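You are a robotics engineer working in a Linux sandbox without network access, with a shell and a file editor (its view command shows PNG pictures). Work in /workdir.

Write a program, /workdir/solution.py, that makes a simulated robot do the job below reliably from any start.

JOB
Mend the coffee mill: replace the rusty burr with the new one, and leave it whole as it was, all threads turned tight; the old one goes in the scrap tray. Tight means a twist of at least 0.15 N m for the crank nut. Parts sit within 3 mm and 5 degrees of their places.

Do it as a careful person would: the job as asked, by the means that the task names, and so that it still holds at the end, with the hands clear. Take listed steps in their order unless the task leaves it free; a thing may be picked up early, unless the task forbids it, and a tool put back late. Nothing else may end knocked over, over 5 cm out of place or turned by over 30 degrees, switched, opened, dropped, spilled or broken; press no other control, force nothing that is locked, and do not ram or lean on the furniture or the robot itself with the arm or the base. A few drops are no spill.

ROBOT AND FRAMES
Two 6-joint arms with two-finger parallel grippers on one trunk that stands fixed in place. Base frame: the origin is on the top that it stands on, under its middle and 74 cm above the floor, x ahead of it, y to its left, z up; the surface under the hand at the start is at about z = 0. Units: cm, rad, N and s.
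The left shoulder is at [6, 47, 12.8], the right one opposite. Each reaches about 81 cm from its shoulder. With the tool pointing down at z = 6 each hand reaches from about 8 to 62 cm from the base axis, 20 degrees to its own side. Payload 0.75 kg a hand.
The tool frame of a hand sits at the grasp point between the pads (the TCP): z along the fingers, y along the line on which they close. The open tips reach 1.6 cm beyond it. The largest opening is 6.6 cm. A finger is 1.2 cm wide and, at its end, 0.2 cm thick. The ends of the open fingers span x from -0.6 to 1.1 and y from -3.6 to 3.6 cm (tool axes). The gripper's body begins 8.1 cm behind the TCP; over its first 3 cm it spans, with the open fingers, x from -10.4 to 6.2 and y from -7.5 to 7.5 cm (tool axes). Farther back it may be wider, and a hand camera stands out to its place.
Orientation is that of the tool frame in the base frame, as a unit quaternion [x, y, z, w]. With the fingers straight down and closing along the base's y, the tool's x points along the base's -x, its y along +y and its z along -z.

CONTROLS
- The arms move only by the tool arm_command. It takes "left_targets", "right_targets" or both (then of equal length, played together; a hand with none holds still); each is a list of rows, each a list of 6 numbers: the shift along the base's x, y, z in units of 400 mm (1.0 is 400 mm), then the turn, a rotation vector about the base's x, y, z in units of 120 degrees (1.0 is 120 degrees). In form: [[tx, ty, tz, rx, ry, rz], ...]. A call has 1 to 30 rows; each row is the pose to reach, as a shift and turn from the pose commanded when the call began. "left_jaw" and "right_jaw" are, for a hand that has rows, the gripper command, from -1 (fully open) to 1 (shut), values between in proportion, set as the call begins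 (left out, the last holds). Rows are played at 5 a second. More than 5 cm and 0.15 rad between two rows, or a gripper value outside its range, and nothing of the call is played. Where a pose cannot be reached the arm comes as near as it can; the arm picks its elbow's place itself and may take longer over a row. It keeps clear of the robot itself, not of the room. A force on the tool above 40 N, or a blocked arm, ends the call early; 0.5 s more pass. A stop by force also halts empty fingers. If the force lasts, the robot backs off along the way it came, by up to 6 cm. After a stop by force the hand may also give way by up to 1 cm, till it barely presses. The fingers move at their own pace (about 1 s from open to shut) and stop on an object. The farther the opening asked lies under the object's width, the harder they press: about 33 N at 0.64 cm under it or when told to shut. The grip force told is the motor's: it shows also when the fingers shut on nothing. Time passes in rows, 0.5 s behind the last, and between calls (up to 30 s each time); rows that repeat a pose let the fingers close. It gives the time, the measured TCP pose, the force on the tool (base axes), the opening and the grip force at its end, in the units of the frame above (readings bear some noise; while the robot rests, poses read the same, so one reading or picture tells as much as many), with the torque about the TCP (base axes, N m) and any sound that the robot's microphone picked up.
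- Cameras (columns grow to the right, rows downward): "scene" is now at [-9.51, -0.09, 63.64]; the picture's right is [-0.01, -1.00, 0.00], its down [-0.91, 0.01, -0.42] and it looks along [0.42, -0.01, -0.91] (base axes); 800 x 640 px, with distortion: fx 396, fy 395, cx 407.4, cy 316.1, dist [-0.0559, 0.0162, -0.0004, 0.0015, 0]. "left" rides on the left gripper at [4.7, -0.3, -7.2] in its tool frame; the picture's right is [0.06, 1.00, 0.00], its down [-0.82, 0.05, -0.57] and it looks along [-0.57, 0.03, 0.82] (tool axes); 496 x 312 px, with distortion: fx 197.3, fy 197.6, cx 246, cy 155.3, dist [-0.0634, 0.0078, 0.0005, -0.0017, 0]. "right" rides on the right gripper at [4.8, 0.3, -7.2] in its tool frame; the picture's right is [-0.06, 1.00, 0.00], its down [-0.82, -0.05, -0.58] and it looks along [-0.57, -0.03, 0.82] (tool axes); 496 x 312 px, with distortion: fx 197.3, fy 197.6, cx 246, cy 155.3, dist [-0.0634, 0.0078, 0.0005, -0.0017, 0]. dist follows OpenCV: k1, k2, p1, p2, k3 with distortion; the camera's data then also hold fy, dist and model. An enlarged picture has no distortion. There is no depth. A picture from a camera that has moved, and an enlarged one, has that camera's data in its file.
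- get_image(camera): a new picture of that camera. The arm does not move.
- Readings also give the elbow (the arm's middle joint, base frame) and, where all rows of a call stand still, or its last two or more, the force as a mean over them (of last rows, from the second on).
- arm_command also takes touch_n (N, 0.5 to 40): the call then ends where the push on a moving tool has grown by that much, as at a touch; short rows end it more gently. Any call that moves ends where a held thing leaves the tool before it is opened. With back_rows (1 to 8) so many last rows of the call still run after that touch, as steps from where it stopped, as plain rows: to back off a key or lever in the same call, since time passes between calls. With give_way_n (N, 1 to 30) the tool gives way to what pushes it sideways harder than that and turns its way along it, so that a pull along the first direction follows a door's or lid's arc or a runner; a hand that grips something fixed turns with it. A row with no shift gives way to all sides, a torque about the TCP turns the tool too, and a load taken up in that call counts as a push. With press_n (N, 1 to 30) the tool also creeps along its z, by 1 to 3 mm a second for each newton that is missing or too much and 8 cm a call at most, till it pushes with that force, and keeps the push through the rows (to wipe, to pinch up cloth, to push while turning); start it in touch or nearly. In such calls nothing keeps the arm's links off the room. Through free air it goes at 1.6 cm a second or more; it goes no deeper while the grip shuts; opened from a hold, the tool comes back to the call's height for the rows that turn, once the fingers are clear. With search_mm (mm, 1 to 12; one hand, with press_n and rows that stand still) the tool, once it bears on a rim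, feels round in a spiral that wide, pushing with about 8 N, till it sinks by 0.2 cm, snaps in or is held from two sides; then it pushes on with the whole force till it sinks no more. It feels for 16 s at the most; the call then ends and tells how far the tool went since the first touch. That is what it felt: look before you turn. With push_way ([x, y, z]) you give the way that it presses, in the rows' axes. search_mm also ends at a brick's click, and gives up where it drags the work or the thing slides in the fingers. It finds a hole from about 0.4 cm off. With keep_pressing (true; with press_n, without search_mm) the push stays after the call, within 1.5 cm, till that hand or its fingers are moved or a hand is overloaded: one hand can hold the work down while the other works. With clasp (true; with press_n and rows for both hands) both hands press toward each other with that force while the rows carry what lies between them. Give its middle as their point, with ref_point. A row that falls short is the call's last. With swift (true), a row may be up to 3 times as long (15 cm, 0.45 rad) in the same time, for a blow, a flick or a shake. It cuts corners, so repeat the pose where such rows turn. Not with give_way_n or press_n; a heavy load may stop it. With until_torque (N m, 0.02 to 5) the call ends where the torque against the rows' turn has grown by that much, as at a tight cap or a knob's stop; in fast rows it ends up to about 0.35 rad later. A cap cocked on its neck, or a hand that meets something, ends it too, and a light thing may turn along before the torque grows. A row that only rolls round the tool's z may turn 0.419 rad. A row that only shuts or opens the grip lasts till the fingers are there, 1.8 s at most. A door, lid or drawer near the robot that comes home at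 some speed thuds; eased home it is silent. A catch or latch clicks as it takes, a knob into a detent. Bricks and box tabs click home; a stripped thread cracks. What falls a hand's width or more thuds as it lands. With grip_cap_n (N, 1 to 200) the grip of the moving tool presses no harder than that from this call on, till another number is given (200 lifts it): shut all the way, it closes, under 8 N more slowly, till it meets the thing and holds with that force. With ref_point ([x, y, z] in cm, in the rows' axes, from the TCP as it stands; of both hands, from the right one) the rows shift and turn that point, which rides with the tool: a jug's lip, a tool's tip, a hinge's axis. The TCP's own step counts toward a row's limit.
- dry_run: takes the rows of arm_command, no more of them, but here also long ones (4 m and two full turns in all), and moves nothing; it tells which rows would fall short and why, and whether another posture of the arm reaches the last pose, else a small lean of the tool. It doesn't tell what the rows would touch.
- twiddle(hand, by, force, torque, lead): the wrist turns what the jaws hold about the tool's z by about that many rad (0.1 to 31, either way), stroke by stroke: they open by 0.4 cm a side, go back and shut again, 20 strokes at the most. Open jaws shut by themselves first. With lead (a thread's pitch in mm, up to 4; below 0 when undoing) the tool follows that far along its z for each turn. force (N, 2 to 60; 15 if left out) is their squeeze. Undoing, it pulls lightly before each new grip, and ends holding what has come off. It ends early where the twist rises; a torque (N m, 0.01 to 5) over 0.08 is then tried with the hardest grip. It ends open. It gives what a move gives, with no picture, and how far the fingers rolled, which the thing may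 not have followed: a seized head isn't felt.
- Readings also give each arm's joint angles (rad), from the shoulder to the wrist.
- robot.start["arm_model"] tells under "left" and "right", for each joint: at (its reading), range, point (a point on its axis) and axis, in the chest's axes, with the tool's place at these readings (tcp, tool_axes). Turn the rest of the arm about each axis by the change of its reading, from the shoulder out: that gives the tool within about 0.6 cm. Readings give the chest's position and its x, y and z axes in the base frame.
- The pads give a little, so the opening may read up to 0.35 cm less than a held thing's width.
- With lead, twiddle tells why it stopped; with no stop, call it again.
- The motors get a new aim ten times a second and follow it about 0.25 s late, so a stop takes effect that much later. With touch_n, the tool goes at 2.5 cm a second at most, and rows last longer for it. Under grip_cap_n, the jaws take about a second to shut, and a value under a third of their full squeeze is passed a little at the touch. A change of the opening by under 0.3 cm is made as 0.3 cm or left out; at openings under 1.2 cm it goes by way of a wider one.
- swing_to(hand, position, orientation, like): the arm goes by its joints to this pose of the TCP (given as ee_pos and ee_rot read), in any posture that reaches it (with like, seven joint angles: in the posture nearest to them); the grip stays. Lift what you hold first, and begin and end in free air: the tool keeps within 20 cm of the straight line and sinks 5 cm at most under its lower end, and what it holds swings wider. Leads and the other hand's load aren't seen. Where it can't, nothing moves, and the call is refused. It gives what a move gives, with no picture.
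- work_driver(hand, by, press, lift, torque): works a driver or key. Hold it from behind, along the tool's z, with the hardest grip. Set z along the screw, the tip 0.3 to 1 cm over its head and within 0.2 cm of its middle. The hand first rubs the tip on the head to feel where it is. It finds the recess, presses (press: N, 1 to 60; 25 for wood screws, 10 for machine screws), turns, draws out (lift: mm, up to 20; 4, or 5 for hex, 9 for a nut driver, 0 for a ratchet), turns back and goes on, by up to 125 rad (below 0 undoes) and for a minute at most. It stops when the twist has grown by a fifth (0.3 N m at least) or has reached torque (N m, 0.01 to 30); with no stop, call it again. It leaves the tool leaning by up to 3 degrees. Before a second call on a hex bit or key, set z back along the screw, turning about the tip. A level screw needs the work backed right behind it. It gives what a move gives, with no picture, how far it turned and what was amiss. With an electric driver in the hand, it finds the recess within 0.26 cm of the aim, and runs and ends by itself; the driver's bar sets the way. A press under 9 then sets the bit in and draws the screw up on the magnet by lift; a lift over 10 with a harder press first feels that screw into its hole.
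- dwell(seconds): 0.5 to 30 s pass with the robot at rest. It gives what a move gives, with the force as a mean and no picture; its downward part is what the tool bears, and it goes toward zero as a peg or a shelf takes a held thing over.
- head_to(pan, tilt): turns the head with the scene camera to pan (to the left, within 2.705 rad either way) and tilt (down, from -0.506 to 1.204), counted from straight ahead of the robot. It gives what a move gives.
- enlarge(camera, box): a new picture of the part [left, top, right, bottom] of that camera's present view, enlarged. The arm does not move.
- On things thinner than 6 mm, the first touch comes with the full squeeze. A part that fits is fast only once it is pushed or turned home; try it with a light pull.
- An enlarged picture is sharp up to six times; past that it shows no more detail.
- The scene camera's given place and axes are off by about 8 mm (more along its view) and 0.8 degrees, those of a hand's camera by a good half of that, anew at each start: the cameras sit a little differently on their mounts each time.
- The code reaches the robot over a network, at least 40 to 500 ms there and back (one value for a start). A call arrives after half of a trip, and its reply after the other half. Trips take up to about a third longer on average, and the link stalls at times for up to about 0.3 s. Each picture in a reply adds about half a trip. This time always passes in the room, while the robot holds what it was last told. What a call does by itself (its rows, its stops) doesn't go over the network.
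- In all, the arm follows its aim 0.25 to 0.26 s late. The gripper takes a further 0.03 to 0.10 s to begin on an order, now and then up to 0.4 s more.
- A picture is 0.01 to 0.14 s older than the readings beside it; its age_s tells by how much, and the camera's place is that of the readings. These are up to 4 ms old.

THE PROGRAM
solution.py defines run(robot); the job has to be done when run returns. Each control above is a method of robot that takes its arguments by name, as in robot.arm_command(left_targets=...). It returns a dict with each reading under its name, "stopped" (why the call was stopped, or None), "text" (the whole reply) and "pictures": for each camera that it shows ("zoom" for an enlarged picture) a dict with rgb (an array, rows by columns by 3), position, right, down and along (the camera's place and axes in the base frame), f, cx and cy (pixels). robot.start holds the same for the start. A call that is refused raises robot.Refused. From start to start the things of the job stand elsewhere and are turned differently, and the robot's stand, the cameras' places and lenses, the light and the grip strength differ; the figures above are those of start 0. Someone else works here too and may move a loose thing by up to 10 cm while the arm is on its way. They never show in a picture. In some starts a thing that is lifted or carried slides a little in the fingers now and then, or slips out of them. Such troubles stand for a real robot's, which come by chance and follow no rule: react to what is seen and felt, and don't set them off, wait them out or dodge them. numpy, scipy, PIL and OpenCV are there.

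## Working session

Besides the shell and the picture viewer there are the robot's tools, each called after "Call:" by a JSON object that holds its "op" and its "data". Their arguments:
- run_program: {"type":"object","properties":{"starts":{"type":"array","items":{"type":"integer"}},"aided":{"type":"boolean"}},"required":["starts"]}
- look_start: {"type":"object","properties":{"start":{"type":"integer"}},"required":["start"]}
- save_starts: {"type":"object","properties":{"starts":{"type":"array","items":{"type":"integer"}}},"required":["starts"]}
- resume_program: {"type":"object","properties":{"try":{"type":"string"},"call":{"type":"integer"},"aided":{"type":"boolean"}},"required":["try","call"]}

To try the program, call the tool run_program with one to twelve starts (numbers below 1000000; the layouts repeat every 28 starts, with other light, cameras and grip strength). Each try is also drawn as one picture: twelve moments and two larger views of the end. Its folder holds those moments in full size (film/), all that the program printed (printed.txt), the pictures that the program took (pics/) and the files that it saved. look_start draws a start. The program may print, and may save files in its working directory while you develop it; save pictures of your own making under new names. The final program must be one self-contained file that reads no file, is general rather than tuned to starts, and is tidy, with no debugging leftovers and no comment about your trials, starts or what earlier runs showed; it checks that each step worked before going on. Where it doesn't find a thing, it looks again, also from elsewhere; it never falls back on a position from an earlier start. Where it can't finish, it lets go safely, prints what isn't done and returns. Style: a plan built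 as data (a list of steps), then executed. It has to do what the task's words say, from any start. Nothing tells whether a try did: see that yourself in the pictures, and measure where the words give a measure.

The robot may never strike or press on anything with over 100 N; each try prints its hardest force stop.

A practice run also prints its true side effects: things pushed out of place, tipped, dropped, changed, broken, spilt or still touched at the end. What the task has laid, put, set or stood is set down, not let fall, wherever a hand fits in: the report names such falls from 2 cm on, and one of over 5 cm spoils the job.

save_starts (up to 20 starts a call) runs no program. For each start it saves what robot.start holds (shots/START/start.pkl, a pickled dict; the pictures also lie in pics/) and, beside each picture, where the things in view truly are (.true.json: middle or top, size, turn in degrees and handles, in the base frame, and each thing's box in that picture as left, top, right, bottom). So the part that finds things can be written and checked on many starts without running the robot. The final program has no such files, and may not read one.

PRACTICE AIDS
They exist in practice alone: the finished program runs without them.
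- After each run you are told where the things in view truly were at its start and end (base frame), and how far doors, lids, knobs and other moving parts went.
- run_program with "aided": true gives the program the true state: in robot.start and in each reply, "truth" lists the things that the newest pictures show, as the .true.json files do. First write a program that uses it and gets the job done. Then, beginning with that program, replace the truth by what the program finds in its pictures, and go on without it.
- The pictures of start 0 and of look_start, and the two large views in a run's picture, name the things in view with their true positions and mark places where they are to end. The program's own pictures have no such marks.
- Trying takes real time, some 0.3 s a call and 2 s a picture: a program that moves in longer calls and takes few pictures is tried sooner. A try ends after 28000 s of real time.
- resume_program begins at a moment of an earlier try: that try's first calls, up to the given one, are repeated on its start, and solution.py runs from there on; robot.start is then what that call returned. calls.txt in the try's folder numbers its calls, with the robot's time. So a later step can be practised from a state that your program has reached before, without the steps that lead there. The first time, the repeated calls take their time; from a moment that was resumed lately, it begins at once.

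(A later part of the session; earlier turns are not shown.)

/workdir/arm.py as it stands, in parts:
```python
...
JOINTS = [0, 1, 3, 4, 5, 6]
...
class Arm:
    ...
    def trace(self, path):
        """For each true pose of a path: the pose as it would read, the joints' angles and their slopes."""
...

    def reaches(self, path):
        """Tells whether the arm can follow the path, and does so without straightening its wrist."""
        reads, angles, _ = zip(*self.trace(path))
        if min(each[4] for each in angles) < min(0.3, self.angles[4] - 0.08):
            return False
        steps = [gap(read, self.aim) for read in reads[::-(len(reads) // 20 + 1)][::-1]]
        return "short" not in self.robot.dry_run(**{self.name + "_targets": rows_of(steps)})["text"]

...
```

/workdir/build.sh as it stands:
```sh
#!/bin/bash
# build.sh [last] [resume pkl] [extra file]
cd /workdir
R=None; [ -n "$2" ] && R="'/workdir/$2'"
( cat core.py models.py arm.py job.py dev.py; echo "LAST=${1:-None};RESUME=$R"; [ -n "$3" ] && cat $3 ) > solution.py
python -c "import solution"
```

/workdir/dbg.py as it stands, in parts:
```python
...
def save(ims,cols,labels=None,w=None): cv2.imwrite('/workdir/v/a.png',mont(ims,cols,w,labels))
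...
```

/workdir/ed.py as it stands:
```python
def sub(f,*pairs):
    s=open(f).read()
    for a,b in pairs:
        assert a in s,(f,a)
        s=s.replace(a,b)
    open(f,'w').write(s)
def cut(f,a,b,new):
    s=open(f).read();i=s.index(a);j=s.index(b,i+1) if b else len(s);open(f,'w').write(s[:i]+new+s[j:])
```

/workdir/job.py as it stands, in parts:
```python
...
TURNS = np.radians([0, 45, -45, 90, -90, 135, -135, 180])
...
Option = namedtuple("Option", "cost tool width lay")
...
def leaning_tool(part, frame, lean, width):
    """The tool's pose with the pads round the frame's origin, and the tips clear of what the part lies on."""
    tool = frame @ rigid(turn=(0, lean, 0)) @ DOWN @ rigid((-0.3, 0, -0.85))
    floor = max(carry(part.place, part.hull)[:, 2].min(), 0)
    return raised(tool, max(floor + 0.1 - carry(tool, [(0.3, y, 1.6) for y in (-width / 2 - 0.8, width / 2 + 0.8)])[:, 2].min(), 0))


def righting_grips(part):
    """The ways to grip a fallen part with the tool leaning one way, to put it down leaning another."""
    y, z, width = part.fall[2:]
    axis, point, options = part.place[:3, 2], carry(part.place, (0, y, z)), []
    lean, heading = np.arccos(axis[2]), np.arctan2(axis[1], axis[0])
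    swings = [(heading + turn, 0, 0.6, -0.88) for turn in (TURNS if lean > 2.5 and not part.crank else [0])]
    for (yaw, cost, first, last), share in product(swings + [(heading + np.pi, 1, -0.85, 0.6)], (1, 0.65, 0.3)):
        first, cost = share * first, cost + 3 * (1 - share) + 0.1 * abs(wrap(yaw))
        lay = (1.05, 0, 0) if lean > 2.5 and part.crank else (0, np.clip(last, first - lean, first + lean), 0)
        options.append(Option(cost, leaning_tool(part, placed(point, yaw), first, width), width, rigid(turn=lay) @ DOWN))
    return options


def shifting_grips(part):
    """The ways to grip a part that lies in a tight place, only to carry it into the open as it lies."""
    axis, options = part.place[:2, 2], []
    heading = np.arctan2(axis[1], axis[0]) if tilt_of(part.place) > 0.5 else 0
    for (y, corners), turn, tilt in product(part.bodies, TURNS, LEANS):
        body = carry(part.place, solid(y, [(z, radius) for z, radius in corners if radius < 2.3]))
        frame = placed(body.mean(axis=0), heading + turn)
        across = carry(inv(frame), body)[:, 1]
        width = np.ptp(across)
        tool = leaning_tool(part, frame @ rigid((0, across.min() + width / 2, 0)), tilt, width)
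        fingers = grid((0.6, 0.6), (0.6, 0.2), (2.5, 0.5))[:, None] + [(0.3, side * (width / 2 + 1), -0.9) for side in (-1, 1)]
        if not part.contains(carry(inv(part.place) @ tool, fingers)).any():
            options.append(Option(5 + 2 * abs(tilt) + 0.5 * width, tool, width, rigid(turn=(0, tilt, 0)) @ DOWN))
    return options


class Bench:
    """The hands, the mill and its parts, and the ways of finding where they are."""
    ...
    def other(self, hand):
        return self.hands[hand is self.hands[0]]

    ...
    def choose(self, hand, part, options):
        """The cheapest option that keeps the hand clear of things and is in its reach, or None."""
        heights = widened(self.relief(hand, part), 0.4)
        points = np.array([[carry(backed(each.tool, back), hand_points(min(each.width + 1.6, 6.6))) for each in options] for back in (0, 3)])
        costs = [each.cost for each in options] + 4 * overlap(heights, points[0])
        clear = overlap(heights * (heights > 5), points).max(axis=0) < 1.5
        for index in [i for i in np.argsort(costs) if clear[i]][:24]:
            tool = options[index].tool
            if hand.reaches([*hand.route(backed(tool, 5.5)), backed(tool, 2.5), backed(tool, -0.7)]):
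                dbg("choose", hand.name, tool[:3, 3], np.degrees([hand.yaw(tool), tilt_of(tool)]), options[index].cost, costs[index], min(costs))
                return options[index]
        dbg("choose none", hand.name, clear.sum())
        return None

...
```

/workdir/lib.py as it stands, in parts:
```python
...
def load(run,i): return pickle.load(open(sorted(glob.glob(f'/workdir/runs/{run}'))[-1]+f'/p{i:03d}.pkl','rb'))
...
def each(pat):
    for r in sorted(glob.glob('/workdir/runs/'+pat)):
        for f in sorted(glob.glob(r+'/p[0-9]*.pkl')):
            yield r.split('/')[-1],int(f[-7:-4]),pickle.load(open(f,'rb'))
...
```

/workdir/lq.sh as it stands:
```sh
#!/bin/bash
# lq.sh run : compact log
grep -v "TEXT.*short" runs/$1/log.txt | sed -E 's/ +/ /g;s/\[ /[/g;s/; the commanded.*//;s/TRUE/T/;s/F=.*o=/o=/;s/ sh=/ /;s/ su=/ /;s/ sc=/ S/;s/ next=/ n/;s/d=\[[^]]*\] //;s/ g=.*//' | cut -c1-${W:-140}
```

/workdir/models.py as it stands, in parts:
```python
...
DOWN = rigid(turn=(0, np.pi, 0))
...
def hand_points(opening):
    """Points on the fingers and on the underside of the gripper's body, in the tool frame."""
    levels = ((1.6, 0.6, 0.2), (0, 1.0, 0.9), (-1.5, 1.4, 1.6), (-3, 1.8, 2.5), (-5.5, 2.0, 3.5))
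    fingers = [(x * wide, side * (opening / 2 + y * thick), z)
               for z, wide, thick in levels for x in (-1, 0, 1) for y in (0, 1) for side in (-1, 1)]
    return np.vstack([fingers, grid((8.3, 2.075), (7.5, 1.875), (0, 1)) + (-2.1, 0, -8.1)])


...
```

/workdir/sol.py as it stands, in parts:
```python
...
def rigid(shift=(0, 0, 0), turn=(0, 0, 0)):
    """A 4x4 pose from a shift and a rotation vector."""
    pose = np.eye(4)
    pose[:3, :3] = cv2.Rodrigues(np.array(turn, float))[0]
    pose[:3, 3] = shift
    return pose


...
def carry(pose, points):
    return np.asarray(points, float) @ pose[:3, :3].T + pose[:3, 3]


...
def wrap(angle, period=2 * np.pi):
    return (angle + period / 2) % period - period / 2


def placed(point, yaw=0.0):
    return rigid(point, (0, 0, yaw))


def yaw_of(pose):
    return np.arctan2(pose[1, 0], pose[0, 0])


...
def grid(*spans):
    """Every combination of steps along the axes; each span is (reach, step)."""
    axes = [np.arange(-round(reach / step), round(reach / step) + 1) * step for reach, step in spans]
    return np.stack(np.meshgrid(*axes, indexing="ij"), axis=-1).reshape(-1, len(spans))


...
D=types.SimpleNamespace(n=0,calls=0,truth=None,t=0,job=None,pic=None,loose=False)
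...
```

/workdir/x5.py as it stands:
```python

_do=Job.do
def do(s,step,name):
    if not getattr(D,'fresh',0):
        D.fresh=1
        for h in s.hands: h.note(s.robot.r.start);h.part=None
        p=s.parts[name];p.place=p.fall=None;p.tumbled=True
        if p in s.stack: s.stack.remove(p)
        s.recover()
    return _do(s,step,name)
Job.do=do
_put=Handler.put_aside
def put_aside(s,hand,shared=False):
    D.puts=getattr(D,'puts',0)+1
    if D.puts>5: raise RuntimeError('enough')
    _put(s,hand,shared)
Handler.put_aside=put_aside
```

```bash
cd /workdir && grep -n "TEXT" runs/038_start52/log.txt | tail -32 | cut -c1-220; grep -n "TEXT" runs/035_start53/log.txt | grep -v heard | awk '{$1="";$2="";$3="";print}' | cut -c1-170 | sed -E 's/[0-9.]+/N/g' | sort | uniq -c | sort -rn | head
```

```text
27:   TEXT 627 right hand would fall short: row 14, 15, 16 (row 14: joint 6 at its end (1 is at the shoulder); short by 0.2 cm and 2.042 rad; another posture of the arm reaches the last pose)
28:   TEXT 628 right hand would fall short: row 14, 15, 16 (row 14: joint 6 at its end (1 is at the shoulder); short by 0.3 cm and 1.92 rad; another posture of the arm reaches the last pose)
35:   TEXT 639 right hand out of reach, approached as far as the arm can: row 7 (row 7: joint 6 at its end (1 is at the shoulder); short by 0.3 cm and 0.052 rad)
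37:   TEXT 645 right hand would fall short: row 3, 4, 5, 6, 7, 8, 9, 10, 11, 12, 13 (row 3: joint 6 at its end (1 is at the shoulder); short by 1.9 cm and 0.017 rad; another posture of the arm reaches the last pose)
38:   TEXT 646 right hand would fall short: row 12, 13, 14, 15, 16, 17, 18 (row 12: joint 5 at its end (1 is at the shoulder); short by 1.2 cm and 0.175 rad; another posture of the arm reaches the last pose)
39:   TEXT 647 right hand would fall short: row 11, 12 (row 11: joint 5 at its end (1 is at the shoulder); short by 0.7 cm and 0.07 rad; another posture of the arm reaches the last pose)
40:   TEXT 648 right hand would fall short: row 9 (row 9: joint 6 at its end (1 is at the shoulder); short by 0.7 cm and 3.56 rad; another posture of the arm reaches the last pose)
41:   TEXT 649 right hand would fall short: row 2, 3, 4, 5, 6, 7, 8, 9, 10, 11 (row 2: joint 6 at its end (1 is at the shoulder); short by 2.5 cm and 0.087 rad; another posture of the arm reaches the last pose)
42:   TEXT 650 right hand would fall short: row 14, 15 (row 14: joint 4 at its end (1 is at the shoulder); short by 0.8 cm and 3.403 rad; another posture of the arm reaches the last pose)
43:   TEXT 651 right hand would fall short: row 2, 3, 4, 5, 6, 7, 8, 9, 10, 11 (row 2: joint 6 at its end (1 is at the shoulder); short by 2.0 cm and 0.035 rad; another posture of the arm reaches the last pose)
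44:   TEXT 652 right hand would fall short: row 9, 10 (row 9: the arm can't take that pose from this posture; short by 1.1 cm and 3.63 rad; another posture of the arm reaches the last pose)
45:   TEXT 653 right hand would fall short: row 9 (row 9: the arm can't take that pose from this posture; short by 0.9 cm and 3.595 rad; another posture of the arm reaches the last pose)
48:   TEXT 658 right hand would fall short: row 3, 4, 5, 6, 7, 8, 9, 10, 11, 12, 13 (row 3: joint 6 at its end (1 is at the shoulder); short by 1.9 cm and 0.017 rad; another posture of the arm reaches the last pose)
49:   TEXT 659 right hand would fall short: row 12, 13, 14, 15, 16, 17, 18 (row 12: joint 5 at its end (1 is at the shoulder); short by 1.3 cm and 0.175 rad; another posture of the arm reaches the last pose)
50:   TEXT 660 right hand would fall short: row 11, 12 (row 11: joint 5 at its end (1 is at the shoulder); short by 0.7 cm and 0.07 rad; another posture of the arm reaches the last pose)
51:   TEXT 661 right hand would fall short: row 9 (row 9: joint 6 at its end (1 is at the shoulder); short by 0.7 cm and 3.56 rad; another posture of the arm reaches the last pose)
52:   TEXT 662 right hand would fall short: row 2, 3, 4, 5, 6, 7, 8, 9, 10, 11 (row 2: joint 6 at its end (1 is at the shoulder); short by 2.4 cm and 0.087 rad; another posture of the arm reaches the last pose)
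53:   TEXT 663 right hand would fall short: row 2, 3, 4, 5, 6, 7, 8, 9, 10, 11 (row 2: joint 6 at its end (1 is at the shoulder); short by 2.0 cm and 0.035 rad; another posture of the arm reaches the last pose)
54:   TEXT 664 right hand would fall short: row 9, 10 (row 9: the arm can't take that pose from this posture; short by 1.1 cm and 3.63 rad; another posture of the arm reaches the last pose)
55:   TEXT 665 right hand would fall short: row 14, 15 (row 14: joint 4 at its end (1 is at the shoulder); short by 0.8 cm and 3.403 rad; another posture of the arm reaches the last pose)
56:   TEXT 666 right hand would fall short: row 9 (row 9: the arm can't take that pose from this posture; short by 0.9 cm and 3.595 rad; another posture of the arm reaches the last pose)
     21    right hand would fall short: row N, N, N, N (row N: the arm would meet the robot's body; short by N cm and N rad; no clear posture reaches the last pose fro
     13    right hand would fall short: row N, N (row N: the arm would meet the robot's body; short by N cm and N rad; no clear posture reaches the last pose from here)
      9    right hand would fall short: row N, N, N, N (row N: the arm would meet the robot's body; short by N cm and N rad; no clear posture reaches the last pose from 
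      9    right hand would fall short: row N, N (row N: the arm would meet the robot's body; short by N cm and N rad; another posture of the arm reaches the last pose)
      9    left hand would fall short: row N, N, N, N, N, N, N, N, N (row N: joint N at its end (N is at the shoulder); short by N cm and N rad; no clear posture reac
      8    right hand would fall short: row N, N, N, N, N (row N: the arm would meet the robot's body; short by N cm and N rad; no clear posture reaches the last pose f
      8    right hand would fall short: row N (row N: the arm would meet the robot's body; short by N cm and N rad; another posture of the arm reaches the last pose)
      5    right hand would fall short: row N, N (row N: the arm would meet the robot's body; short by N cm and N rad; no clear posture reaches the last pose from here; it
      4    right hand would fall short: row N, N, N, N, N (row N: the arm would meet the robot's body; short by N cm and N rad; no clear posture reaches the last pose
      4    right hand would fall short: row N, N, N, N (row N: the arm would meet the robot's body; short by N cm and N rad; no clear posture reaches the last pose from
```

```bash
cd /workdir && cat > t46.py <<'E'
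import pickle,glob,numpy as np
np.set_printoptions(precision=2,suppress=True,linewidth=200)
s=pickle.load(open('shots/0/start.pkl','rb'));R=np.array(s['arm_model']['right']['range']);print(R.T, np.array(s['arm_model']['left']['range']).T)
J=[0,1,3,4,5,6];R=R[J]
for pat in ('runs/032*','runs/035*'):
    A=[]
    for f in glob.glob(pat+'/p*.pkl'):
        try: p=pickle.load(open(f,'rb'))
        except Exception: continue
        if 'hand' in p: A.append(p['hand']['angles'])
    A=np.array(A);print(len(A));print(np.percentile(A,[0,1,50,99,100],axis=0))
E
python t46.py
```

```text
[[-3.05 -1.82  0.    0.03 -3.05 -1.83 -3.05]
 [ 3.05  1.22  0.    3.11  3.05  2.2   3.05]] [[-3.05 -1.82  0.    0.03 -3.05 -1.83 -3.05]
 [ 3.05  1.22  0.    3.11  3.05  2.2   3.05]]
326
[[ 0.64 -0.38  0.59 -1.76  0.27 -1.58]
 [ 0.68 -0.32  0.72 -0.09  0.93 -1.54]
 [ 1.28  0.25  1.28 -0.01  1.58  1.15]
 [ 1.56  0.61  2.4   0.35  1.87  2.79]
 [ 2.    0.96  2.46  0.64  2.07  2.81]]
855
[[ 0.16 -0.66  0.67 -0.22  0.44 -1.73]
 [ 0.45 -0.4   0.76 -0.08  0.85 -1.5 ]
 [ 1.29  0.23  1.42  0.01  1.49  1.25]
 [ 1.5   0.62  2.47  0.32  1.84  2.85]
 [ 1.64  0.79  2.59  0.81  1.92  3.06]]
```

```bash
cd /workdir && python - <<'E'
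from ed import *
cut('job.py','def righting_grips','def shifting_grips','''def righting_grips(part):
    """The ways to grip a fallen part with the tool leaning one way, to put it down leaning another."""
    _, about_y, y, z, width = part.fall
    axis = part.place[:3, 2]
    lean, heading = np.arccos(axis[2]), np.arctan2(axis[1], axis[0])
    if about_y == 180:
        ways = [(0, yaw_of(part.place) + turn, 0, (roll, 0, 0)) for turn in (np.pi / 2, -np.pi / 2) for roll in (1.2, -1.2)]
    else:
        swings = [(heading + turn, 0, 0.6, -0.88) for turn in (TURNS if axis[2] < -0.8 else [0])] + [(heading + np.pi, 1, -0.85, 0.6)]
        ways = [(cost + 3 * (1 - share), yaw, share * first, (0, np.clip(last, share * first - lean, share * first + lean), 0))
                for yaw, cost, first, last in swings for share in (1, 0.65, 0.3)]
    point = carry(part.place, (0, y, z))
    return [Option(cost + 0.1 * abs(wrap(yaw)), leaning_tool(part, placed(point, yaw), first, width), width, rigid(turn=last) @ DOWN)
            for cost, yaw, first, last in ways]


''')
sub('models.py',("""    return np.vstack([fingers, grid((8.3, 2.075), (7.5, 1.875), (0, 1)) + (-2.1, 0, -8.1)])""",
"""    return np.vstack([fingers, grid((8.3, 2.075), (7.5, 1.875), (0, 1)) + (-2.1, 0, -8.1),
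                      grid((8.3, 4.15), (7.5, 7.5), (0, 1)) + (-2.1, 0, -11.1)])"""),
('"""Points on the fingers and on the underside of the gripper\'s body, in the tool frame."""','"""Points on the fingers and on the lower part of the gripper\'s body, in the tool frame."""'))
sub('arm.py',('''    def reaches(self, path):
        """Tells whether the arm can follow the path, and does so without straightening its wrist."""
        reads, angles, _ = zip(*self.trace(path))
        if min(each[4] for each in angles) < min(0.3, self.angles[4] - 0.08):
''','''    def room(self, angles):
        """How far each joint is from the end of its range; the wrist is not to be straightened."""
        low, high = np.array(self.model["range"])[JOINTS].T
        low[4] = 0.2
        return np.minimum(angles - low, high - angles)

    def reaches(self, path):
        """Tells whether the arm can follow the path with room to spare."""
        reads, angles, _ = zip(*self.trace(path))
        if np.any(self.room(np.array(angles)) < np.minimum(0.1, self.room(self.angles) - 0.08)):
'''))
E
./build.sh 13 runs/035_start52/s12.pkl x5.py
```

```text
(no output)
```

Call:
{"op": "resume_program", "data": {"try": "035_start52", "call": 591, "aided": true}}

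```text
start 52: the program ran to its end; ended at 3591 s after 352 calls; force stops 0; side effects: burr setter was dropped, not set down; burr crank was dropped, not set down; burr worn was dropped, not set down; burr hopper was dropped, not set down; picture: runs/040_start52/film.png
truly, at the start (base frame, cm): coffee mill middle [14.5, -5.0, 8.6], turned 90.0 degrees; new burr middle [24.9, -35.8, 1.9], turned -132.0 degrees; bean hopper middle [14.5, -5.0, 10.1], turned 90.0 degrees; setting ring middle [14.5, -5.0, 14.0], turned 90.0 degrees; mill crank middle [14.5, -2.8, 16.0], turned 90.0 degrees; crank nut middle [14.5, -5.0, 16.7], turned 90.0 degrees; rusty burr middle [14.5, -5.0, 8.8], turned 90.0 degrees; scrap tray top [16.6, 23.4, 0.4], turned 104.0 degrees; spares tray middle [27.3, -34.6, 0.8], turned 91.0 degrees; scrap tray middle [16.6, 23.4, 1.3], turned 104.0 degrees
truly, at the end (base frame, cm): coffee mill middle [14.4, -5.5, 8.6], turned 89.0 degrees; new burr middle [14.4, -5.5, 8.8], turned -121.0 degrees; bean hopper middle [14.4, -5.4, 10.1], turned 174.0 degrees; setting ring middle [14.5, -5.4, 14.0], turned 55.0 degrees; mill crank middle [17.3, -19.1, 1.2], turned -100.0 degrees; crank nut middle [14.3, -19.9, 0.9], turned -23.0 degrees; rusty burr middle [16.8, 23.7, 1.9], turned 90.0 degrees; scrap tray top [16.6, 23.4, 0.4], turned 104.0 degrees; spares tray middle [27.3, -34.6, 0.8], turned 91.0 degrees; scrap tray middle [16.6, 23.4, 1.3], turned 104.0 degrees
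mishap: stopped in row 4 (right hand): the held thing left the tool; the commanded pose is now the measured one
mishap: the crank is not to be seen
mishap: the crank is not to be found
mishap: the crank is not to be found
mishap: the crank is not to be seen
mishap: the crank is not to be seen
mishap: the crank is not to be found
```

```bash
cd /workdir && W=150 ./lq.sh 040_start52 | head -70
```

```text
STEP 12 install crank call=575 t=0 pics=148
 scene mill [13.86 -4.92 0. ] -1.18
 new [(27.0, -18.0, 0.0683), (30.0, -23.0, 0.0217)]
 p151 s loose crank r5 0.67 S1.03 n0.57 (20, 180) [26.91 -17.61 1.75] y31 T [29.7, -19.7, 1.0] y-60 t160 z-1.8
 choose right [28.76 -20.39 3.85] [67.5 0. ] 0 0.0 0.0
 p152 r loose crank r6 0.54 S0.95 n0.55 (20, 180) [27.73 -16.97 1.58] y33 T [29.7, -19.7, 1.0] y-60 t160 z-1.8
 choose right [28.01 -17.38 1.86] [-56.91 0. ] 0.1 0.1 0.1
 p153 r loose crank r5 0.54 S0.93 n0.80 (20, 180) [27.75 -16.95 1.38] y30 T [29.7, -19.7, 1.0] y-60 t160 z-1.8
 anew [0.01 -0. -0. ]
 at r c594 t=1307 p=[28.01 -17.31 1.81] err=[-0.01 0.08 -0.05 -0.01 -0.07 -0.03] o=4.0
 shut r c595 t=1309 p=[28. -17.3 1.82] yaw=-57 o=2.32
 choose right [20.28 -15.4 4.06] [-90. 68.75] 16.66 16.66 16.66
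 MISHAP stopped in row 4 (right hand): the held thing left the tool
 scene mill [13.87 -4.93 0. ] -1.15
 new [(26.0, -17.0, 0.0692), (30.0, -22.0, 0.0122)]
 p157 s loose crank r5 0.65 S1.01 n0.60 (20, 180) [25.98 -16.67 1.73] y34 T [28.9, -18.7, 1.0] y-57 t160 z-1.8
 choose right [27.95 -19.36 3.85] [67.5 0. ] 0 0.0 0.0
 p158 r loose crank r6 0.54 S0.96 n0.53 (20, 180) [26.7 -16.06 1.62] y36 T [28.9, -18.7, 1.0] y-57 t160 z-1.8
 choose right [27. -16.46 1.91] [-53.71 0. ] 0.09 0.09 0.09
 p159 r loose crank r5 0.59 S0.96 n0.85 (20, 180) [26.81 -16.04 1.44] y32 T [28.9, -18.7, 1.0] y-57 t160 z-1.8
 anew [0.09 0. -0. ]
 at r c615 t=1368 p=[27.07 -16.46 1.9 ] err=[-0.03 -0. -0.01 0.08 -0.11 0.17] o=4.0
 shut r c616 t=1369 p=[27.11 -16.45 1.92] yaw=-54 o=2.32
 choose right [20.31 -16.25 4.06] [-90. 68.75] 16.81 16.81 16.81
 down r c622 t=1383 p=[20.29 -16.2 4.02] err=[-0.02 0.05 -0.03 -0.12 -0.37 0.19] o=2.32
 choose right [19.95 -15.99 3.83] [67.04 22.92] 3.6 3.6 2.0
 p161 r loose crank r6 0.26 S0.39 n0.36 up [16.91 -15.82 0.26] y170 T [17.3, -19.1, 1.2] y-100 t122 z-1.1
 p162 r loose crank r16 0.45 S0.56 n0.51 (20, 180) [16.31 -21.06 1.73] y171 T [17.3, -19.1, 1.2] y-100 t122 z-1.1
 new [(17.0, -22.0, 0.0158), (16.0, -16.0, 0.0111)]
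 p164 s loose crank r5 0.52 S0.66 n0.55 (20, 180) [15.18 -16.7 1.7 ] y11 T [17.3, -19.1, 1.2] y-100 t122 z-1.1
 p165 s loose crank r5 0.42 S0.65 n0.56 (20, 180) [16.44 -21.82 1.58] y-118 T [17.3, -19.1, 1.2] y-100 t122 z-1.1
 p166 s loose crank r15 0.29 S0.38 n0.37 (0, -90) [25. -28. 1.25] y-119 T [17.3, -19.1, 1.2] y-100 t122 z-1.1
 p167 s loose crank r15 0.29 S0.36 n0.31 (20, 180) [20.06 -29.43 1.78] y104 T [17.3, -19.1, 1.2] y-100 t122 z-1.1
 p168 s loose crank r15 0.28 S0.28 n0.23 (20, 180) [18.77 16.68 1.79] y129 T [17.3, -19.1, 1.2] y-100 t122 z-1.1
 p169 s loose crank r15 0.25 S0.32 n0.27 up [32.45 55.7 0. ] y-38 T [17.3, -19.1, 1.2] y-100 t122 z-1.1
 p170 s loose crank r15 0.35 S0.41 n0.38 (20, 180) [20.65 -29.35 1.71] y-14 T [17.3, -19.1, 1.2] y-100 t122 z-1.1
 p171 s loose crank r15 0.51 S0.69 n0.64 up [15.39 -16.64 0.11] y-174 T [17.3, -19.1, 1.2] y-100 t122 z-1.1
 p172 s loose crank r15 0.26 S0.42 n0.31 up [12.94 21.33 -0.03] y6 T [17.3, -19.1, 1.2] y-100 t122 z-1.1
 p173 s loose crank r15 0.30 S0.30 n0.29 (0, -90) [10.27 21.75 1.16] y-13 T [17.3, -19.1, 1.2] y-100 t122 z-1.1
 p174 l loose crank r13 0.42 S0.43 n0.43 (0, 90) [25.5 -4.63 1.29] y85 T [17.3, -19.1, 1.2] y-100 t122 z-1.1
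 p175 l loose crank r13 0.43 S0.43 n0.41 up [22.75 18.22 0.09] y107 T [17.3, -19.1, 1.2] y-100 t122 z-1.1
 p176 r loose crank r13 0.49 S0.49 n0.48 (20, 180) [16.49 -16.1 1.6 ] y-14 T [17.3, -19.1, 1.2] y-100 t122 z-1.1
 p177 r loose crank r13 0.47 S0.78 n0.60 (0, -90) [16.14 -16.03 1.16] y-19 T [17.3, -19.1, 1.2] y-100 t122 z-1.1
 choose right [17.03 -19.54 3.85] [-67.5 0. ] 2 2.0 2.0
 p178 r loose crank r6 0.41 S0.58 n0.50 (0, -90) [16.29 -16.16 0.96] y-20 T [17.3, -19.1, 1.2] y-100 t122 z-1.1
 p179 r loose crank r16 0.47 S0.70 n0.61 (0, -90) [16.28 -16.07 1.11] y-55 T [17.3, -19.1, 1.2] y-100 t122 z-1.1
 choose right [17.08 -19.61 3.85] [-67.5 0. ] 2 2.0 2.0
 p180 r loose crank r6 0.41 S0.59 n0.58 (0, -90) [16.23 -16.16 0.98] y154 T [17.3, -19.1, 1.2] y-100 t122 z-1.1
 p181 r loose crank r16 0.47 S0.60 n0.58 up [16.98 -21.07 0.05] y0 T [17.3, -19.1, 1.2] y-100 t122 z-1.1
 new [(14.0, -24.0, 0.0003)]
 p183 s loose crank r5 0.48 S0.59 n0.48 (20, 180) [15.45 -16.66 1.63] y7 T [17.3, -19.1, 1.2] y-100 t122 z-1.1
 p184 s loose crank r15 0.35 S0.41 n0.35 (20, 180) [19.34 -34.61 1.72] y7 T [17.3, -19.1, 1.2] y-100 t122 z-1.1
 p185 s loose crank r15 0.25 S0.32 n0.31 (20, 180) [20.04 -29.4 1.73] y105 T [17.3, -19.1, 1.2] y-100 t122 z-1.1
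 p186 s loose crank r15 0.27 S0.27 n0.24 (20, 180) [18.77 16.67 1.78] y129 T [17.3, -19.1, 1.2] y-100 t122 z-1.1
 p187 s loose crank r15 0.26 S0.35 n0.32 (0, -90) [46.5 50.74 1.19] y149 T [17.3, -19.1, 1.2] y-100 t122 z-1.1
 p188 s loose crank r15 0.34 S0.46 n0.44 (0, 90) [19.2 -34.14 1.13] y94 T [17.3, -19.1, 1.2] y-100 t122 z-1.1
 p189 s loose crank r15 0.32 S0.42 n0.41 (0, 90) [19.22 -33.49 1.1 ] y27 T [17.3, -19.1, 1.2] y-100 t122 z-1.1
 p190 s loose crank r15 0.24 S0.39 n0.30 up [12.9 21.64 -0.03] y7 T [17.3, -19.1, 1.2] y-100 t122 z-1.1
 p191 s loose crank r15 0.30 S0.37 n0.30 (0, 90) [8.6 21.07 1.2 ] y-146 T [17.3, -19.1, 1.2] y-100 t122 z-1.1
 p192 l loose crank r13 0.44 S0.45 n0.44 (20, 180) [22.8 -3.29 1.73] y5 T [17.3, -19.1, 1.2] y-100 t122 z-1.1
 p193 l loose crank r13 0.41 S0.41 n0.40 (0, -90) [22.43 19.13 1.14] y19 T [17.3, -19.1, 1.2] y-100 t122 z-1.1
 p194 r loose crank r13 0.28 S0.28 n0.27 (0, 90) [24.55 -5.88 1.23] y-1 T [17.3, -19.1, 1.2] y-100 t122 z-1.1
 p195 r loose crank r13 0.49 S0.61 n0.51 up [31.8 -28.08 -0.02] y68 T [17.3, -19.1, 1.2] y-100 t122 z-1.1
 MISHAP the crank is not to be seen
 scene mill [13.81 -4.93 0. ] -1.16
 new [(17.0, -22.0, 0.0176), (16.0, -16.0, 0.0112)]
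 p198 s loose crank r5 0.41 S0.65 n0.56 (20, 180) [16.41 -21.8 1.61] y-118 T [17.3, -19.1, 1.2] y-100 t122 z-1.1
 p199 s loose crank r5 0.43 S0.66 n0.56 (20, 180) [16.44 -21.85 1.56] y-118 T [17.3, -19.1, 1.2] y-100 t122 z-1.1
 p200 s loose crank r15 0.35 S0.40 n0.37 (20, 180) [20.03 -28.71 1.77] y-9 T [17.3, -19.1, 1.2] y-100 t122 z-1.1
 p201 s loose crank r15 0.26 S0.33 n0.32 (20, 180) [20.03 -29.47 1.71] y106 T [17.3, -19.1, 1.2] y-100 t122 z-1.1
```

```bash
cd /workdir && python - <<'E'
import pickle,glob
last=None
for f in sorted(glob.glob('runs/040_start52/p*.pkl')):
    p=pickle.load(open(f,'rb'))
    for t in p['truth'] or []:
        if t['name']=='bean hopper':
            if last is None or abs(t['yaw']-last)>1: print(f,p['tag'],p['t'],t['yaw'])
            last=t['yaw']
E
./lq.sh 040_start52 | grep -n "choose\|MISHAP" | sed -n 8,45p
```

```text
runs/040_start52/p149.pkl install crank s 1255.0 -151.0
runs/040_start52/p161.pkl install crank r 1397.9 174.0
26: choose right [19.95 -15.99 3.83] [67.04 22.92] 3.6 3.6 2.0
44: choose right [17.03 -19.54 3.85] [-67.5 0. ] 2 2.0 2.0
47: choose right [17.08 -19.61 3.85] [-67.5 0. ] 2 2.0 2.0
64: MISHAP the crank is not to be seen
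81: choose right [17.03 -19.66 3.85] [-67.5 0. ] 2 2.0 2.0
84: choose right [17.1 -19.65 3.85] [-67.5 0. ] 2 2.0 2.0
87: choose right [17.16 -19.67 3.85] [-67.5 0. ] 2 2.0 2.0
90: choose right [17.22 -19.67 3.85] [-67.5 0. ] 2 2.0 2.0
93: choose right [17.07 -19.65 3.85] [-67.5 0. ] 2 2.0 2.0
96: choose right [17.21 -19.68 3.85] [-67.5 0. ] 2 2.0 2.0
99: MISHAP the crank is not to be found
101: choose right [17.04 -19.66 3.85] [-67.5 0. ] 2 2.0 2.0
104: choose right [17.04 -19.68 3.85] [-67.5 0. ] 2 2.0 2.0
107: choose right [17.03 -19.64 3.85] [-67.5 0. ] 2 2.0 2.0
110: choose right [17.05 -19.63 3.85] [-67.5 0. ] 2 2.0 2.0
113: choose right [17.07 -19.62 3.85] [-67.5 0. ] 2 2.0 2.0
116: choose right [17.08 -19.63 3.85] [-67.5 0. ] 2 2.0 2.0
119: MISHAP the crank is not to be found
121: choose right [17.09 -19.66 3.85] [-67.5 0. ] 2 2.0 2.0
138: MISHAP the crank is not to be seen
155: choose right [16.96 -19.65 3.85] [-67.5 0. ] 2 2.0 2.0
158: choose right [17. -21.24 3.85] [-67.2 0. ] 2 2.0 2.0
161: choose right [17.22 -19.68 3.85] [-67.5 0. ] 2 2.0 2.0
178: MISHAP the crank is not to be seen
195: choose right [17.08 -19.63 3.85] [-67.5 0. ] 2 2.0 2.0
198: choose right [17.05 -19.67 3.85] [-67.5 0. ] 2 2.0 2.0
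201: choose right [17.05 -19.54 3.85] [-67.5 0. ] 2 2.0 2.0
204: choose right [17.19 -19.74 3.85] [-67.5 0. ] 2 2.0 2.0
207: choose right [17.07 -19.61 3.85] [-67.5 0. ] 2 2.0 2.0
210: choose right [17.05 -19.68 3.85] [-67.5 0. ] 2 2.0 2.0
213: MISHAP the crank is not to be found
```

```bash
cd /workdir && python - <<'E'
from ed import *
cut('job.py','def righting_grips','def shifting_grips','''def righting_grips(part):
    """The ways to grip a fallen part with the tool leaning one way, to put it down leaning the other."""
    y, z, width = part.fall[2:]
    axis, point, options = part.place[:3, 2], carry(part.place, (0, y, z)), []
    lean, heading = np.arccos(axis[2]), np.arctan2(axis[1], axis[0])
    turns = TURNS if lean > 2.5 and not part.crank else [0]
    more = 0.33 * (lean > 2.5 and part.crank)
    swings = [(heading + turn, 0, 0.6, -0.88 - more) for turn in turns] + [(heading + np.pi, 1, -0.85, 0.6 + more)]
    for (yaw, cost, first, last), share in product(swings, (1, 0.65, 0.3)):
        first, cost = share * first, cost + 3 * (1 - share) + 0.1 * abs(wrap(yaw))
        lay = rigid(turn=(0, np.clip(last, first - lean, first + lean), 0)) @ DOWN
        options.append(Option(cost, leaning_tool(part, placed(point, yaw), first, width), width, lay))
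    return options


''')
sub('job.py',("for each in options] for back in (0, 3)])","for each in options] for back in (0, 3, 5.5)])"))
sub('x5.py',("D.puts>5","D.puts>3"))
E
cat >> x5.py <<'E'
_search=Bench.search
def search(s,part):
    D.searches=getattr(D,'searches',0)+1
    if D.searches>3: raise RuntimeError('enough')
    _search(s,part)
Bench.search=search
E
./build.sh 13 runs/035_start52/s12.pkl x5.py
```

```text
(no output)
```

Call:
{"op": "resume_program", "data": {"try": "035_start52", "call": 591, "aided": true}}

```text
start 52: the program ran to its end; ended at 1461 s after 84 calls; force stops 0; side effects: burr setter was dropped, not set down; burr crank was dropped, not set down; burr worn was dropped, not set down; burr hopper was dropped, not set down; picture: runs/041_start52/film.png
truly, at the start (base frame, cm): coffee mill middle [14.5, -5.0, 8.6], turned 90.0 degrees; new burr middle [24.9, -35.8, 1.9], turned -132.0 degrees; bean hopper middle [14.5, -5.0, 10.1], turned 90.0 degrees; setting ring middle [14.5, -5.0, 14.0], turned 90.0 degrees; mill crank middle [14.5, -2.8, 16.0], turned 90.0 degrees; crank nut middle [14.5, -5.0, 16.7], turned 90.0 degrees; rusty burr middle [14.5, -5.0, 8.8], turned 90.0 degrees; scrap tray top [16.6, 23.4, 0.4], turned 104.0 degrees; spares tray middle [27.3, -34.6, 0.8], turned 91.0 degrees; scrap tray middle [16.6, 23.4, 1.3], turned 104.0 degrees
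truly, at the end (base frame, cm): coffee mill middle [14.4, -5.5, 8.6], turned 89.0 degrees; new burr middle [14.4, -5.5, 8.8], turned -121.0 degrees; bean hopper middle [14.5, -5.4, 10.1], turned -151.0 degrees; setting ring middle [14.5, -5.5, 14.0], turned 91.0 degrees; mill crank middle [14.4, -3.2, 15.9], turned 92.0 degrees; crank nut middle [14.3, -17.7, 0.9], turned 18.0 degrees; rusty burr middle [16.8, 23.7, 1.9], turned 90.0 degrees; scrap tray top [16.6, 23.4, 0.4], turned 104.0 degrees; scrap tray middle [16.6, 23.4, 1.3], turned 104.0 degrees; coffee mill leaflet middle [-21.3, -8.0, 13.3], turned 104.0 degrees; spares tray middle [27.3, -34.6, 0.8], turned 91.0 degrees
mishap: stopped in row 21 (right hand): the held thing left the tool; the commanded pose is now the measured one
```

```bash
cd /workdir && W=150 ./lq.sh 041_start52 | head -60
```

```text
STEP 12 install crank call=575 t=0 pics=148
 scene mill [13.87 -4.93 0. ] -1.15
 new [(27.0, -18.0, 0.0683), (30.0, -23.0, 0.0217)]
 p151 s loose crank r5 0.67 S1.03 n0.57 (20, 180) [26.91 -17.61 1.75] y31 T [29.7, -19.7, 1.0] y-60 t160 z-1.8
 choose right [28.76 -20.39 3.85] [67.5 0. ] 0 0.0 0.0
 p152 r loose crank r6 0.54 S0.95 n0.55 (20, 180) [27.7 -16.98 1.59] y33 T [29.7, -19.7, 1.0] y-60 t160 z-1.8
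 choose right [28.24 -17.74 1.56] [-54.49 34.38] 0.1 0.1 0.1
 p153 r loose crank r5 0.50 S0.85 n0.58 (20, 180) [27.71 -17.01 1.47] y31 T [29.7, -19.7, 1.0] y-60 t160 z-1.8
 anew [-0. -0.04 -0. ]
 at r c593 t=1306 p=[28.25 -17.89 1.53] err=[0.01 -0.11 -0.02 -0.07 -0.14 -0.07] o=4.0
 shut r c594 t=1308 p=[28.22 -17.84 1.52] yaw=-54 o=2.32
 choose right [19.75 -22.33 2.94] [0. 69.33] 18.3 18.3 15.88
 MISHAP stopped in row 21 (right hand): the held thing left the tool
 scene mill [13.87 -4.93 0. ] -1.16
 new [(17.0, -22.0, 0.1301), (13.0, -27.0, 0.0122), (13.0, -16.0, 0.0028)]
 p157 s loose crank r5 0.60 S0.94 n0.64 up [17.01 -22.53 -0.09] y132 T [16.5, -23.9, 1.5] y-138 t3 z-0.2
 choose right [16.9 -22.75 3.83] [64. 22.92] 5.6 5.6 0.0
 p158 r loose crank r6 0.62 S0.94 n0.45 up [17.77 -21.91 -0.01] y133 T [16.5, -23.9, 1.5] y-138 t3 z-0.2
 choose right [17.63 -21.97 1.84] [200.63 0. ] 0 0.0 0.0
 p159 r loose crank r5 0.64 S1.00 n0.80 up [17.7 -21.97 -0.38] y133 T [16.5, -23.9, 1.5] y-138 t3 z-0.2
 anew [-0.07 -0.07 -0.36]
 at r c618 t=1377 p=[17.56 -22.01 1.51] err=[0. 0.02 0.04 0.15 0.02 -0.02] o=4.02
 shut r c619 t=1379 p=[17.58 -22.02 1.51] yaw=201 o=2.19
 p160 held crank 0.65 74 [-0.01 -0. 1.84] [1.8 -0.2 -112.3] T [16.4, -24.0, 4.4] y-138 t3 z2.7
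 p161 held crank 0.57 67 [0.01 -0.02 1.82] [1.6 0.5 -111.1] T [15.1, -1.4, 20.9] y90 t2 z19.2
 p162 mill r 0.79 97 at=[13.88 -5.08 0.01] -0.4 T [14.4, -5.5, 8.6] y89 t0 z0.0
 p163 held crank 0.55 62 [0.18 -0.01 1.58] [1.6 0.6 -111.1] T [14.3, -3.5, 19.8] y91 t2 z18.1
 p164 held crank 0.58 66 [0.09 -0.03 1.75] [0.3 0.6 -110.9] T [14.5, -3.2, 19.4] y91 t2 z17.8
 p165 held crank 0.57 65 [0.18 -0.01 1.64] [-1.2 -0.1 -110.1] T [14.4, -3.4, 19.7] y92 t1 z18.1
 over r c644 t=1432 p=[13.93 -5.07 19.6 ] err=[0.01 -0.06 0.15 -1. 0.97 -0.56] o=2.16
 p166 held crank 0.60 69 [0.18 -0.02 1.66] [-1.3 0.2 -110.3] T [14.4, -3.3, 18.1] y92 t1 z16.5
 in r c646 t=1436 p=[13.95 -4.96 18.04] err=[0.04 0.06 0.08 -0.11 -0.35 0.17] o=2.16
 foot [0.05 0.06 16.42] [-0.35 0.11]
 seat r c647 t=1440 p=[13.89 -4.98 16.08] err=[-0.02 0.04 -0.01 0.42 -0.15 0.07] o=2.16
 p167 mill r 0.72 102 at=[13.85 -5.11 0.01] -0.3 T [14.4, -5.5, 8.6] y89 t0 z0.0
 p167 see crank 0.62 78 [13.91 -5.1 14.47] [-1.3 0.2 3.2] T [14.3, -3.2, 16.0] y93 t5 z14.1
 sits -0.01 1.97
 at r c654 t=1454 p=[13.96 -5.01 16.3 ] err=[0.06 -0.04 -0.03 -0.12 0.06 0. ] o=4.08
 shut r c655 t=1455 p=[13.91 -5. 16.33] yaw=71 o=2.16
 p168 mill r 0.74 107 at=[13.9 -5.08 -0. ] -0.3 T [14.4, -5.5, 8.6] y89 t0 z0.0
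 p168 see crank 0.65 82 [13.89 -5.12 14.6 ] [1.2 0.3 0.9] T [14.4, -3.2, 15.9] y92 t5 z14.1
 sits 0.13 -0.34
END call=659 t=1461 pics=168 [0.59 0.26 0.24 -1.7 -0.34 -0.47] [-0.57 0.2 0.12 3.87 0.4 2.71]
```

```bash
cd /workdir && grep -n -B3 -A6 "DROPPED ring" runs/035_start53/log.txt | cut -c1-150; grep "STEP 4" runs/035_start53/log.txt; sed -n 432,450p runs/035_start53/calls.txt | tr '\n' ';'; cat lib.py | head -50
```

```text
325-  p82 held ring sh=0.71 su=75 [ 0.15 -0.01  1.67] [  -0.3    0.3 -179.8] TRUE [14.5, -5.1, 19.5] y90 t0 z18.9
326- choose right [  9.34 -20.8    1.67] [-0.    0.42] 16.65 16.65 16.65
327-   TEXT 438 heard: thud
328:DROPPED ring [ 12.16 -13.03  20.62]
329- MISHAP test drop
330- scene mill [14.38 -4.94  0.  ] 1.01
331- new [(15.0, -14.0, 0.0047), (20.0, -40.0, 0.0035)]
332-  p86 s loose ring r6 sh=0.39 sc=0.80  up [ 15.09 -12.56   0.01] y-8 TRUE [12.5, -11.0, 7.8] y90 t0 z7.3
333-  p87 s loose ring r6 sh=0.16 sc=0.16  up [ 15.74 -37.17   0.01] y-13 TRUE [12.5, -11.0, 7.8] y90 t0 z7.3
334-  p88 s loose ring r15 sh=0.18 sc=0.23  up [ 46.92 -55.52  -0.02] y-11 TRUE [12.5, -11.0, 7.8] y90 t0 z7.3
STEP 4 park ring call=427 t=556 pics=80
432 566.4 s arm_command;433 568.8 s arm_command;434 568.9 s enlarge;435 569.2 s get_image;436 569.9 s dry_run;437 571.5 s arm_command;438 572.7 s arm_command;439 574.2 s arm_command;440 575.0 s swing_to;441 576.0 s arm_command;442 576.8 s swing_to;443 578.3 s arm_command;444 581.3 s arm_command;445 581.4 s get_image;446 584.9 s get_image;447 585.1 s enlarge;448 585.8 s enlarge;449 586.6 s enlarge;450 587.5 s enlarge;import glob,pickle,os,sys
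exec(open('/workdir/core.py').read());exec(open('/workdir/models.py').read());exec(open('/workdir/arm.py').read())
from dbg import draw,save,tru,bundle
from mont import mont
np.set_printoptions(precision=2,suppress=True,linewidth=170)
def pics(*runs):
    out={}
    for r in runs:
        for f in sorted(glob.glob(f'/workdir/runs/{r}*/p[0-9]*.pkl')): out[int(f[-7:-4])]=pickle.load(open(f,'rb'))
    return out
def camera(p): return p['skew']@Shot(p).pose@inv(p['given'])@p['mount']
def crop(p,uv,r=40,k=5): return cv2.resize(cv2.getRectSubPix(p['rgb'][...,::-1].copy(),(2*r,2*r),(float(round(uv[0])+.5),float(round(uv[1])+.5))),None,fx=k,fy=k,interpolation=cv2.INTER_CUBIC)
def fk(M,q):
    T=np.eye(4)
    for i,a in zip(JOINTS,q):
        pt=np.array(M['point'][i]);T=T@rigid(pt,unit(np.array(M['axis'][i]))*(a-M['at'][i]))@rigid(-pt)
    E=np.eye(4);E[:3,:3]=Rotation.from_matrix(np.array(M['tool_axes']).T).as_matrix();E[:3,3]=M['tcp']
    return rigid([0,0,12.79])@T@E
def ik(M,T,side=-1):
    yaw=np.arctan2(-T[1,0],-T[0,0]);yaw=wrap(yaw+side*1.3)-side*1.3
    q=np.array([1.2,.3,1.3,0,1.6,1.2+side*yaw])
    for i in range(20): q=q+np.linalg.solve(jacobian(M,q),gap(T,fk(M,q)))*(.5 if i<5 else 1)
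    return q
def load(run,i): return pickle.load(open(sorted(glob.glob(f'/workdir/runs/{run}'))[-1]+f'/p{i:03d}.pkl','rb'))
def shot_of(p,c):
    s=Shot(p,p.get('top'));s.pose=c['pose'];s.clear=np.unpackbits(c['clear'])[:s.clear.size].reshape(s.clear.shape);return s
PARTS=make_parts()
def part_crop(p,c,pose=None,size=330,over=True,m=1.5):
    s=shot_of(p,c);part=PARTS[c['part']];T=pose if pose is not None else c['fit'] if c['fit'] is not None else c['guess']
    mid=carry(T,(0,2*(part.name=='crank'),part.height/2));r=max(np.abs(part.hull[:,0]).max(),3*part.crank,1.4)*m*s.f/mid[2]
    f=Fit(lambda x:[(s,k) for k in part.outline(T)],[1],reaches=(2,)) if over else None
    return cv2.resize(draw(s,f,pairs=[],k=max(1,int(round(size/2/r))),crop=(*s.project(mid),r)),(size,size),interpolation=cv2.INTER_AREA)
def mill_outline_of(c):
    def o(mill):
        h='hopper' in c['stack'];cs=body_outline(mill,h)
        if h: cs+=[k.weighed(.4) for k in rim(mill@rigid((0,0,PLATE_Z)))]
        if 'nut' not in c['stack']: cs+=tip_outline(mill)
        elif c['rise']==0: cs+=nut_outline(mill@rigid((0,0,15.87)))[:3]
        return cs
    return o
NAMES={'nut':'crank nut','crank':'mill crank','ring':'setting ring','sleeve':'spacer sleeve','hopper':'bean hopper','rusty burr':'rusty burr','new burr':'new burr'}
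def each(pat):
    for r in sorted(glob.glob('/workdir/runs/'+pat)):
        for f in sorted(glob.glob(r+'/p[0-9]*.pkl')):
            yield r.split('/')[-1],int(f[-7:-4]),pickle.load(open(f,'rb'))
def tru(p,name):
    for t in p['truth'] or []:
        if t['name']==NAMES.get(name,name) and 'centre' in t: return t
```

```bash
cd /workdir && cat > t47.py <<'E'
from lib import *
ims=[]
for i in (86,97,98,99):
    p=load('035_start53',i);print(i,p['tag']);ims.append(cv2.resize(np.ascontiguousarray(p['rgb'][...,::-1]),(600,380)))
save(ims,2,w=600)
E
python t47.py
```

```text
86 park ring s
97 park ring l
98 park ring r
99 park ring r
```

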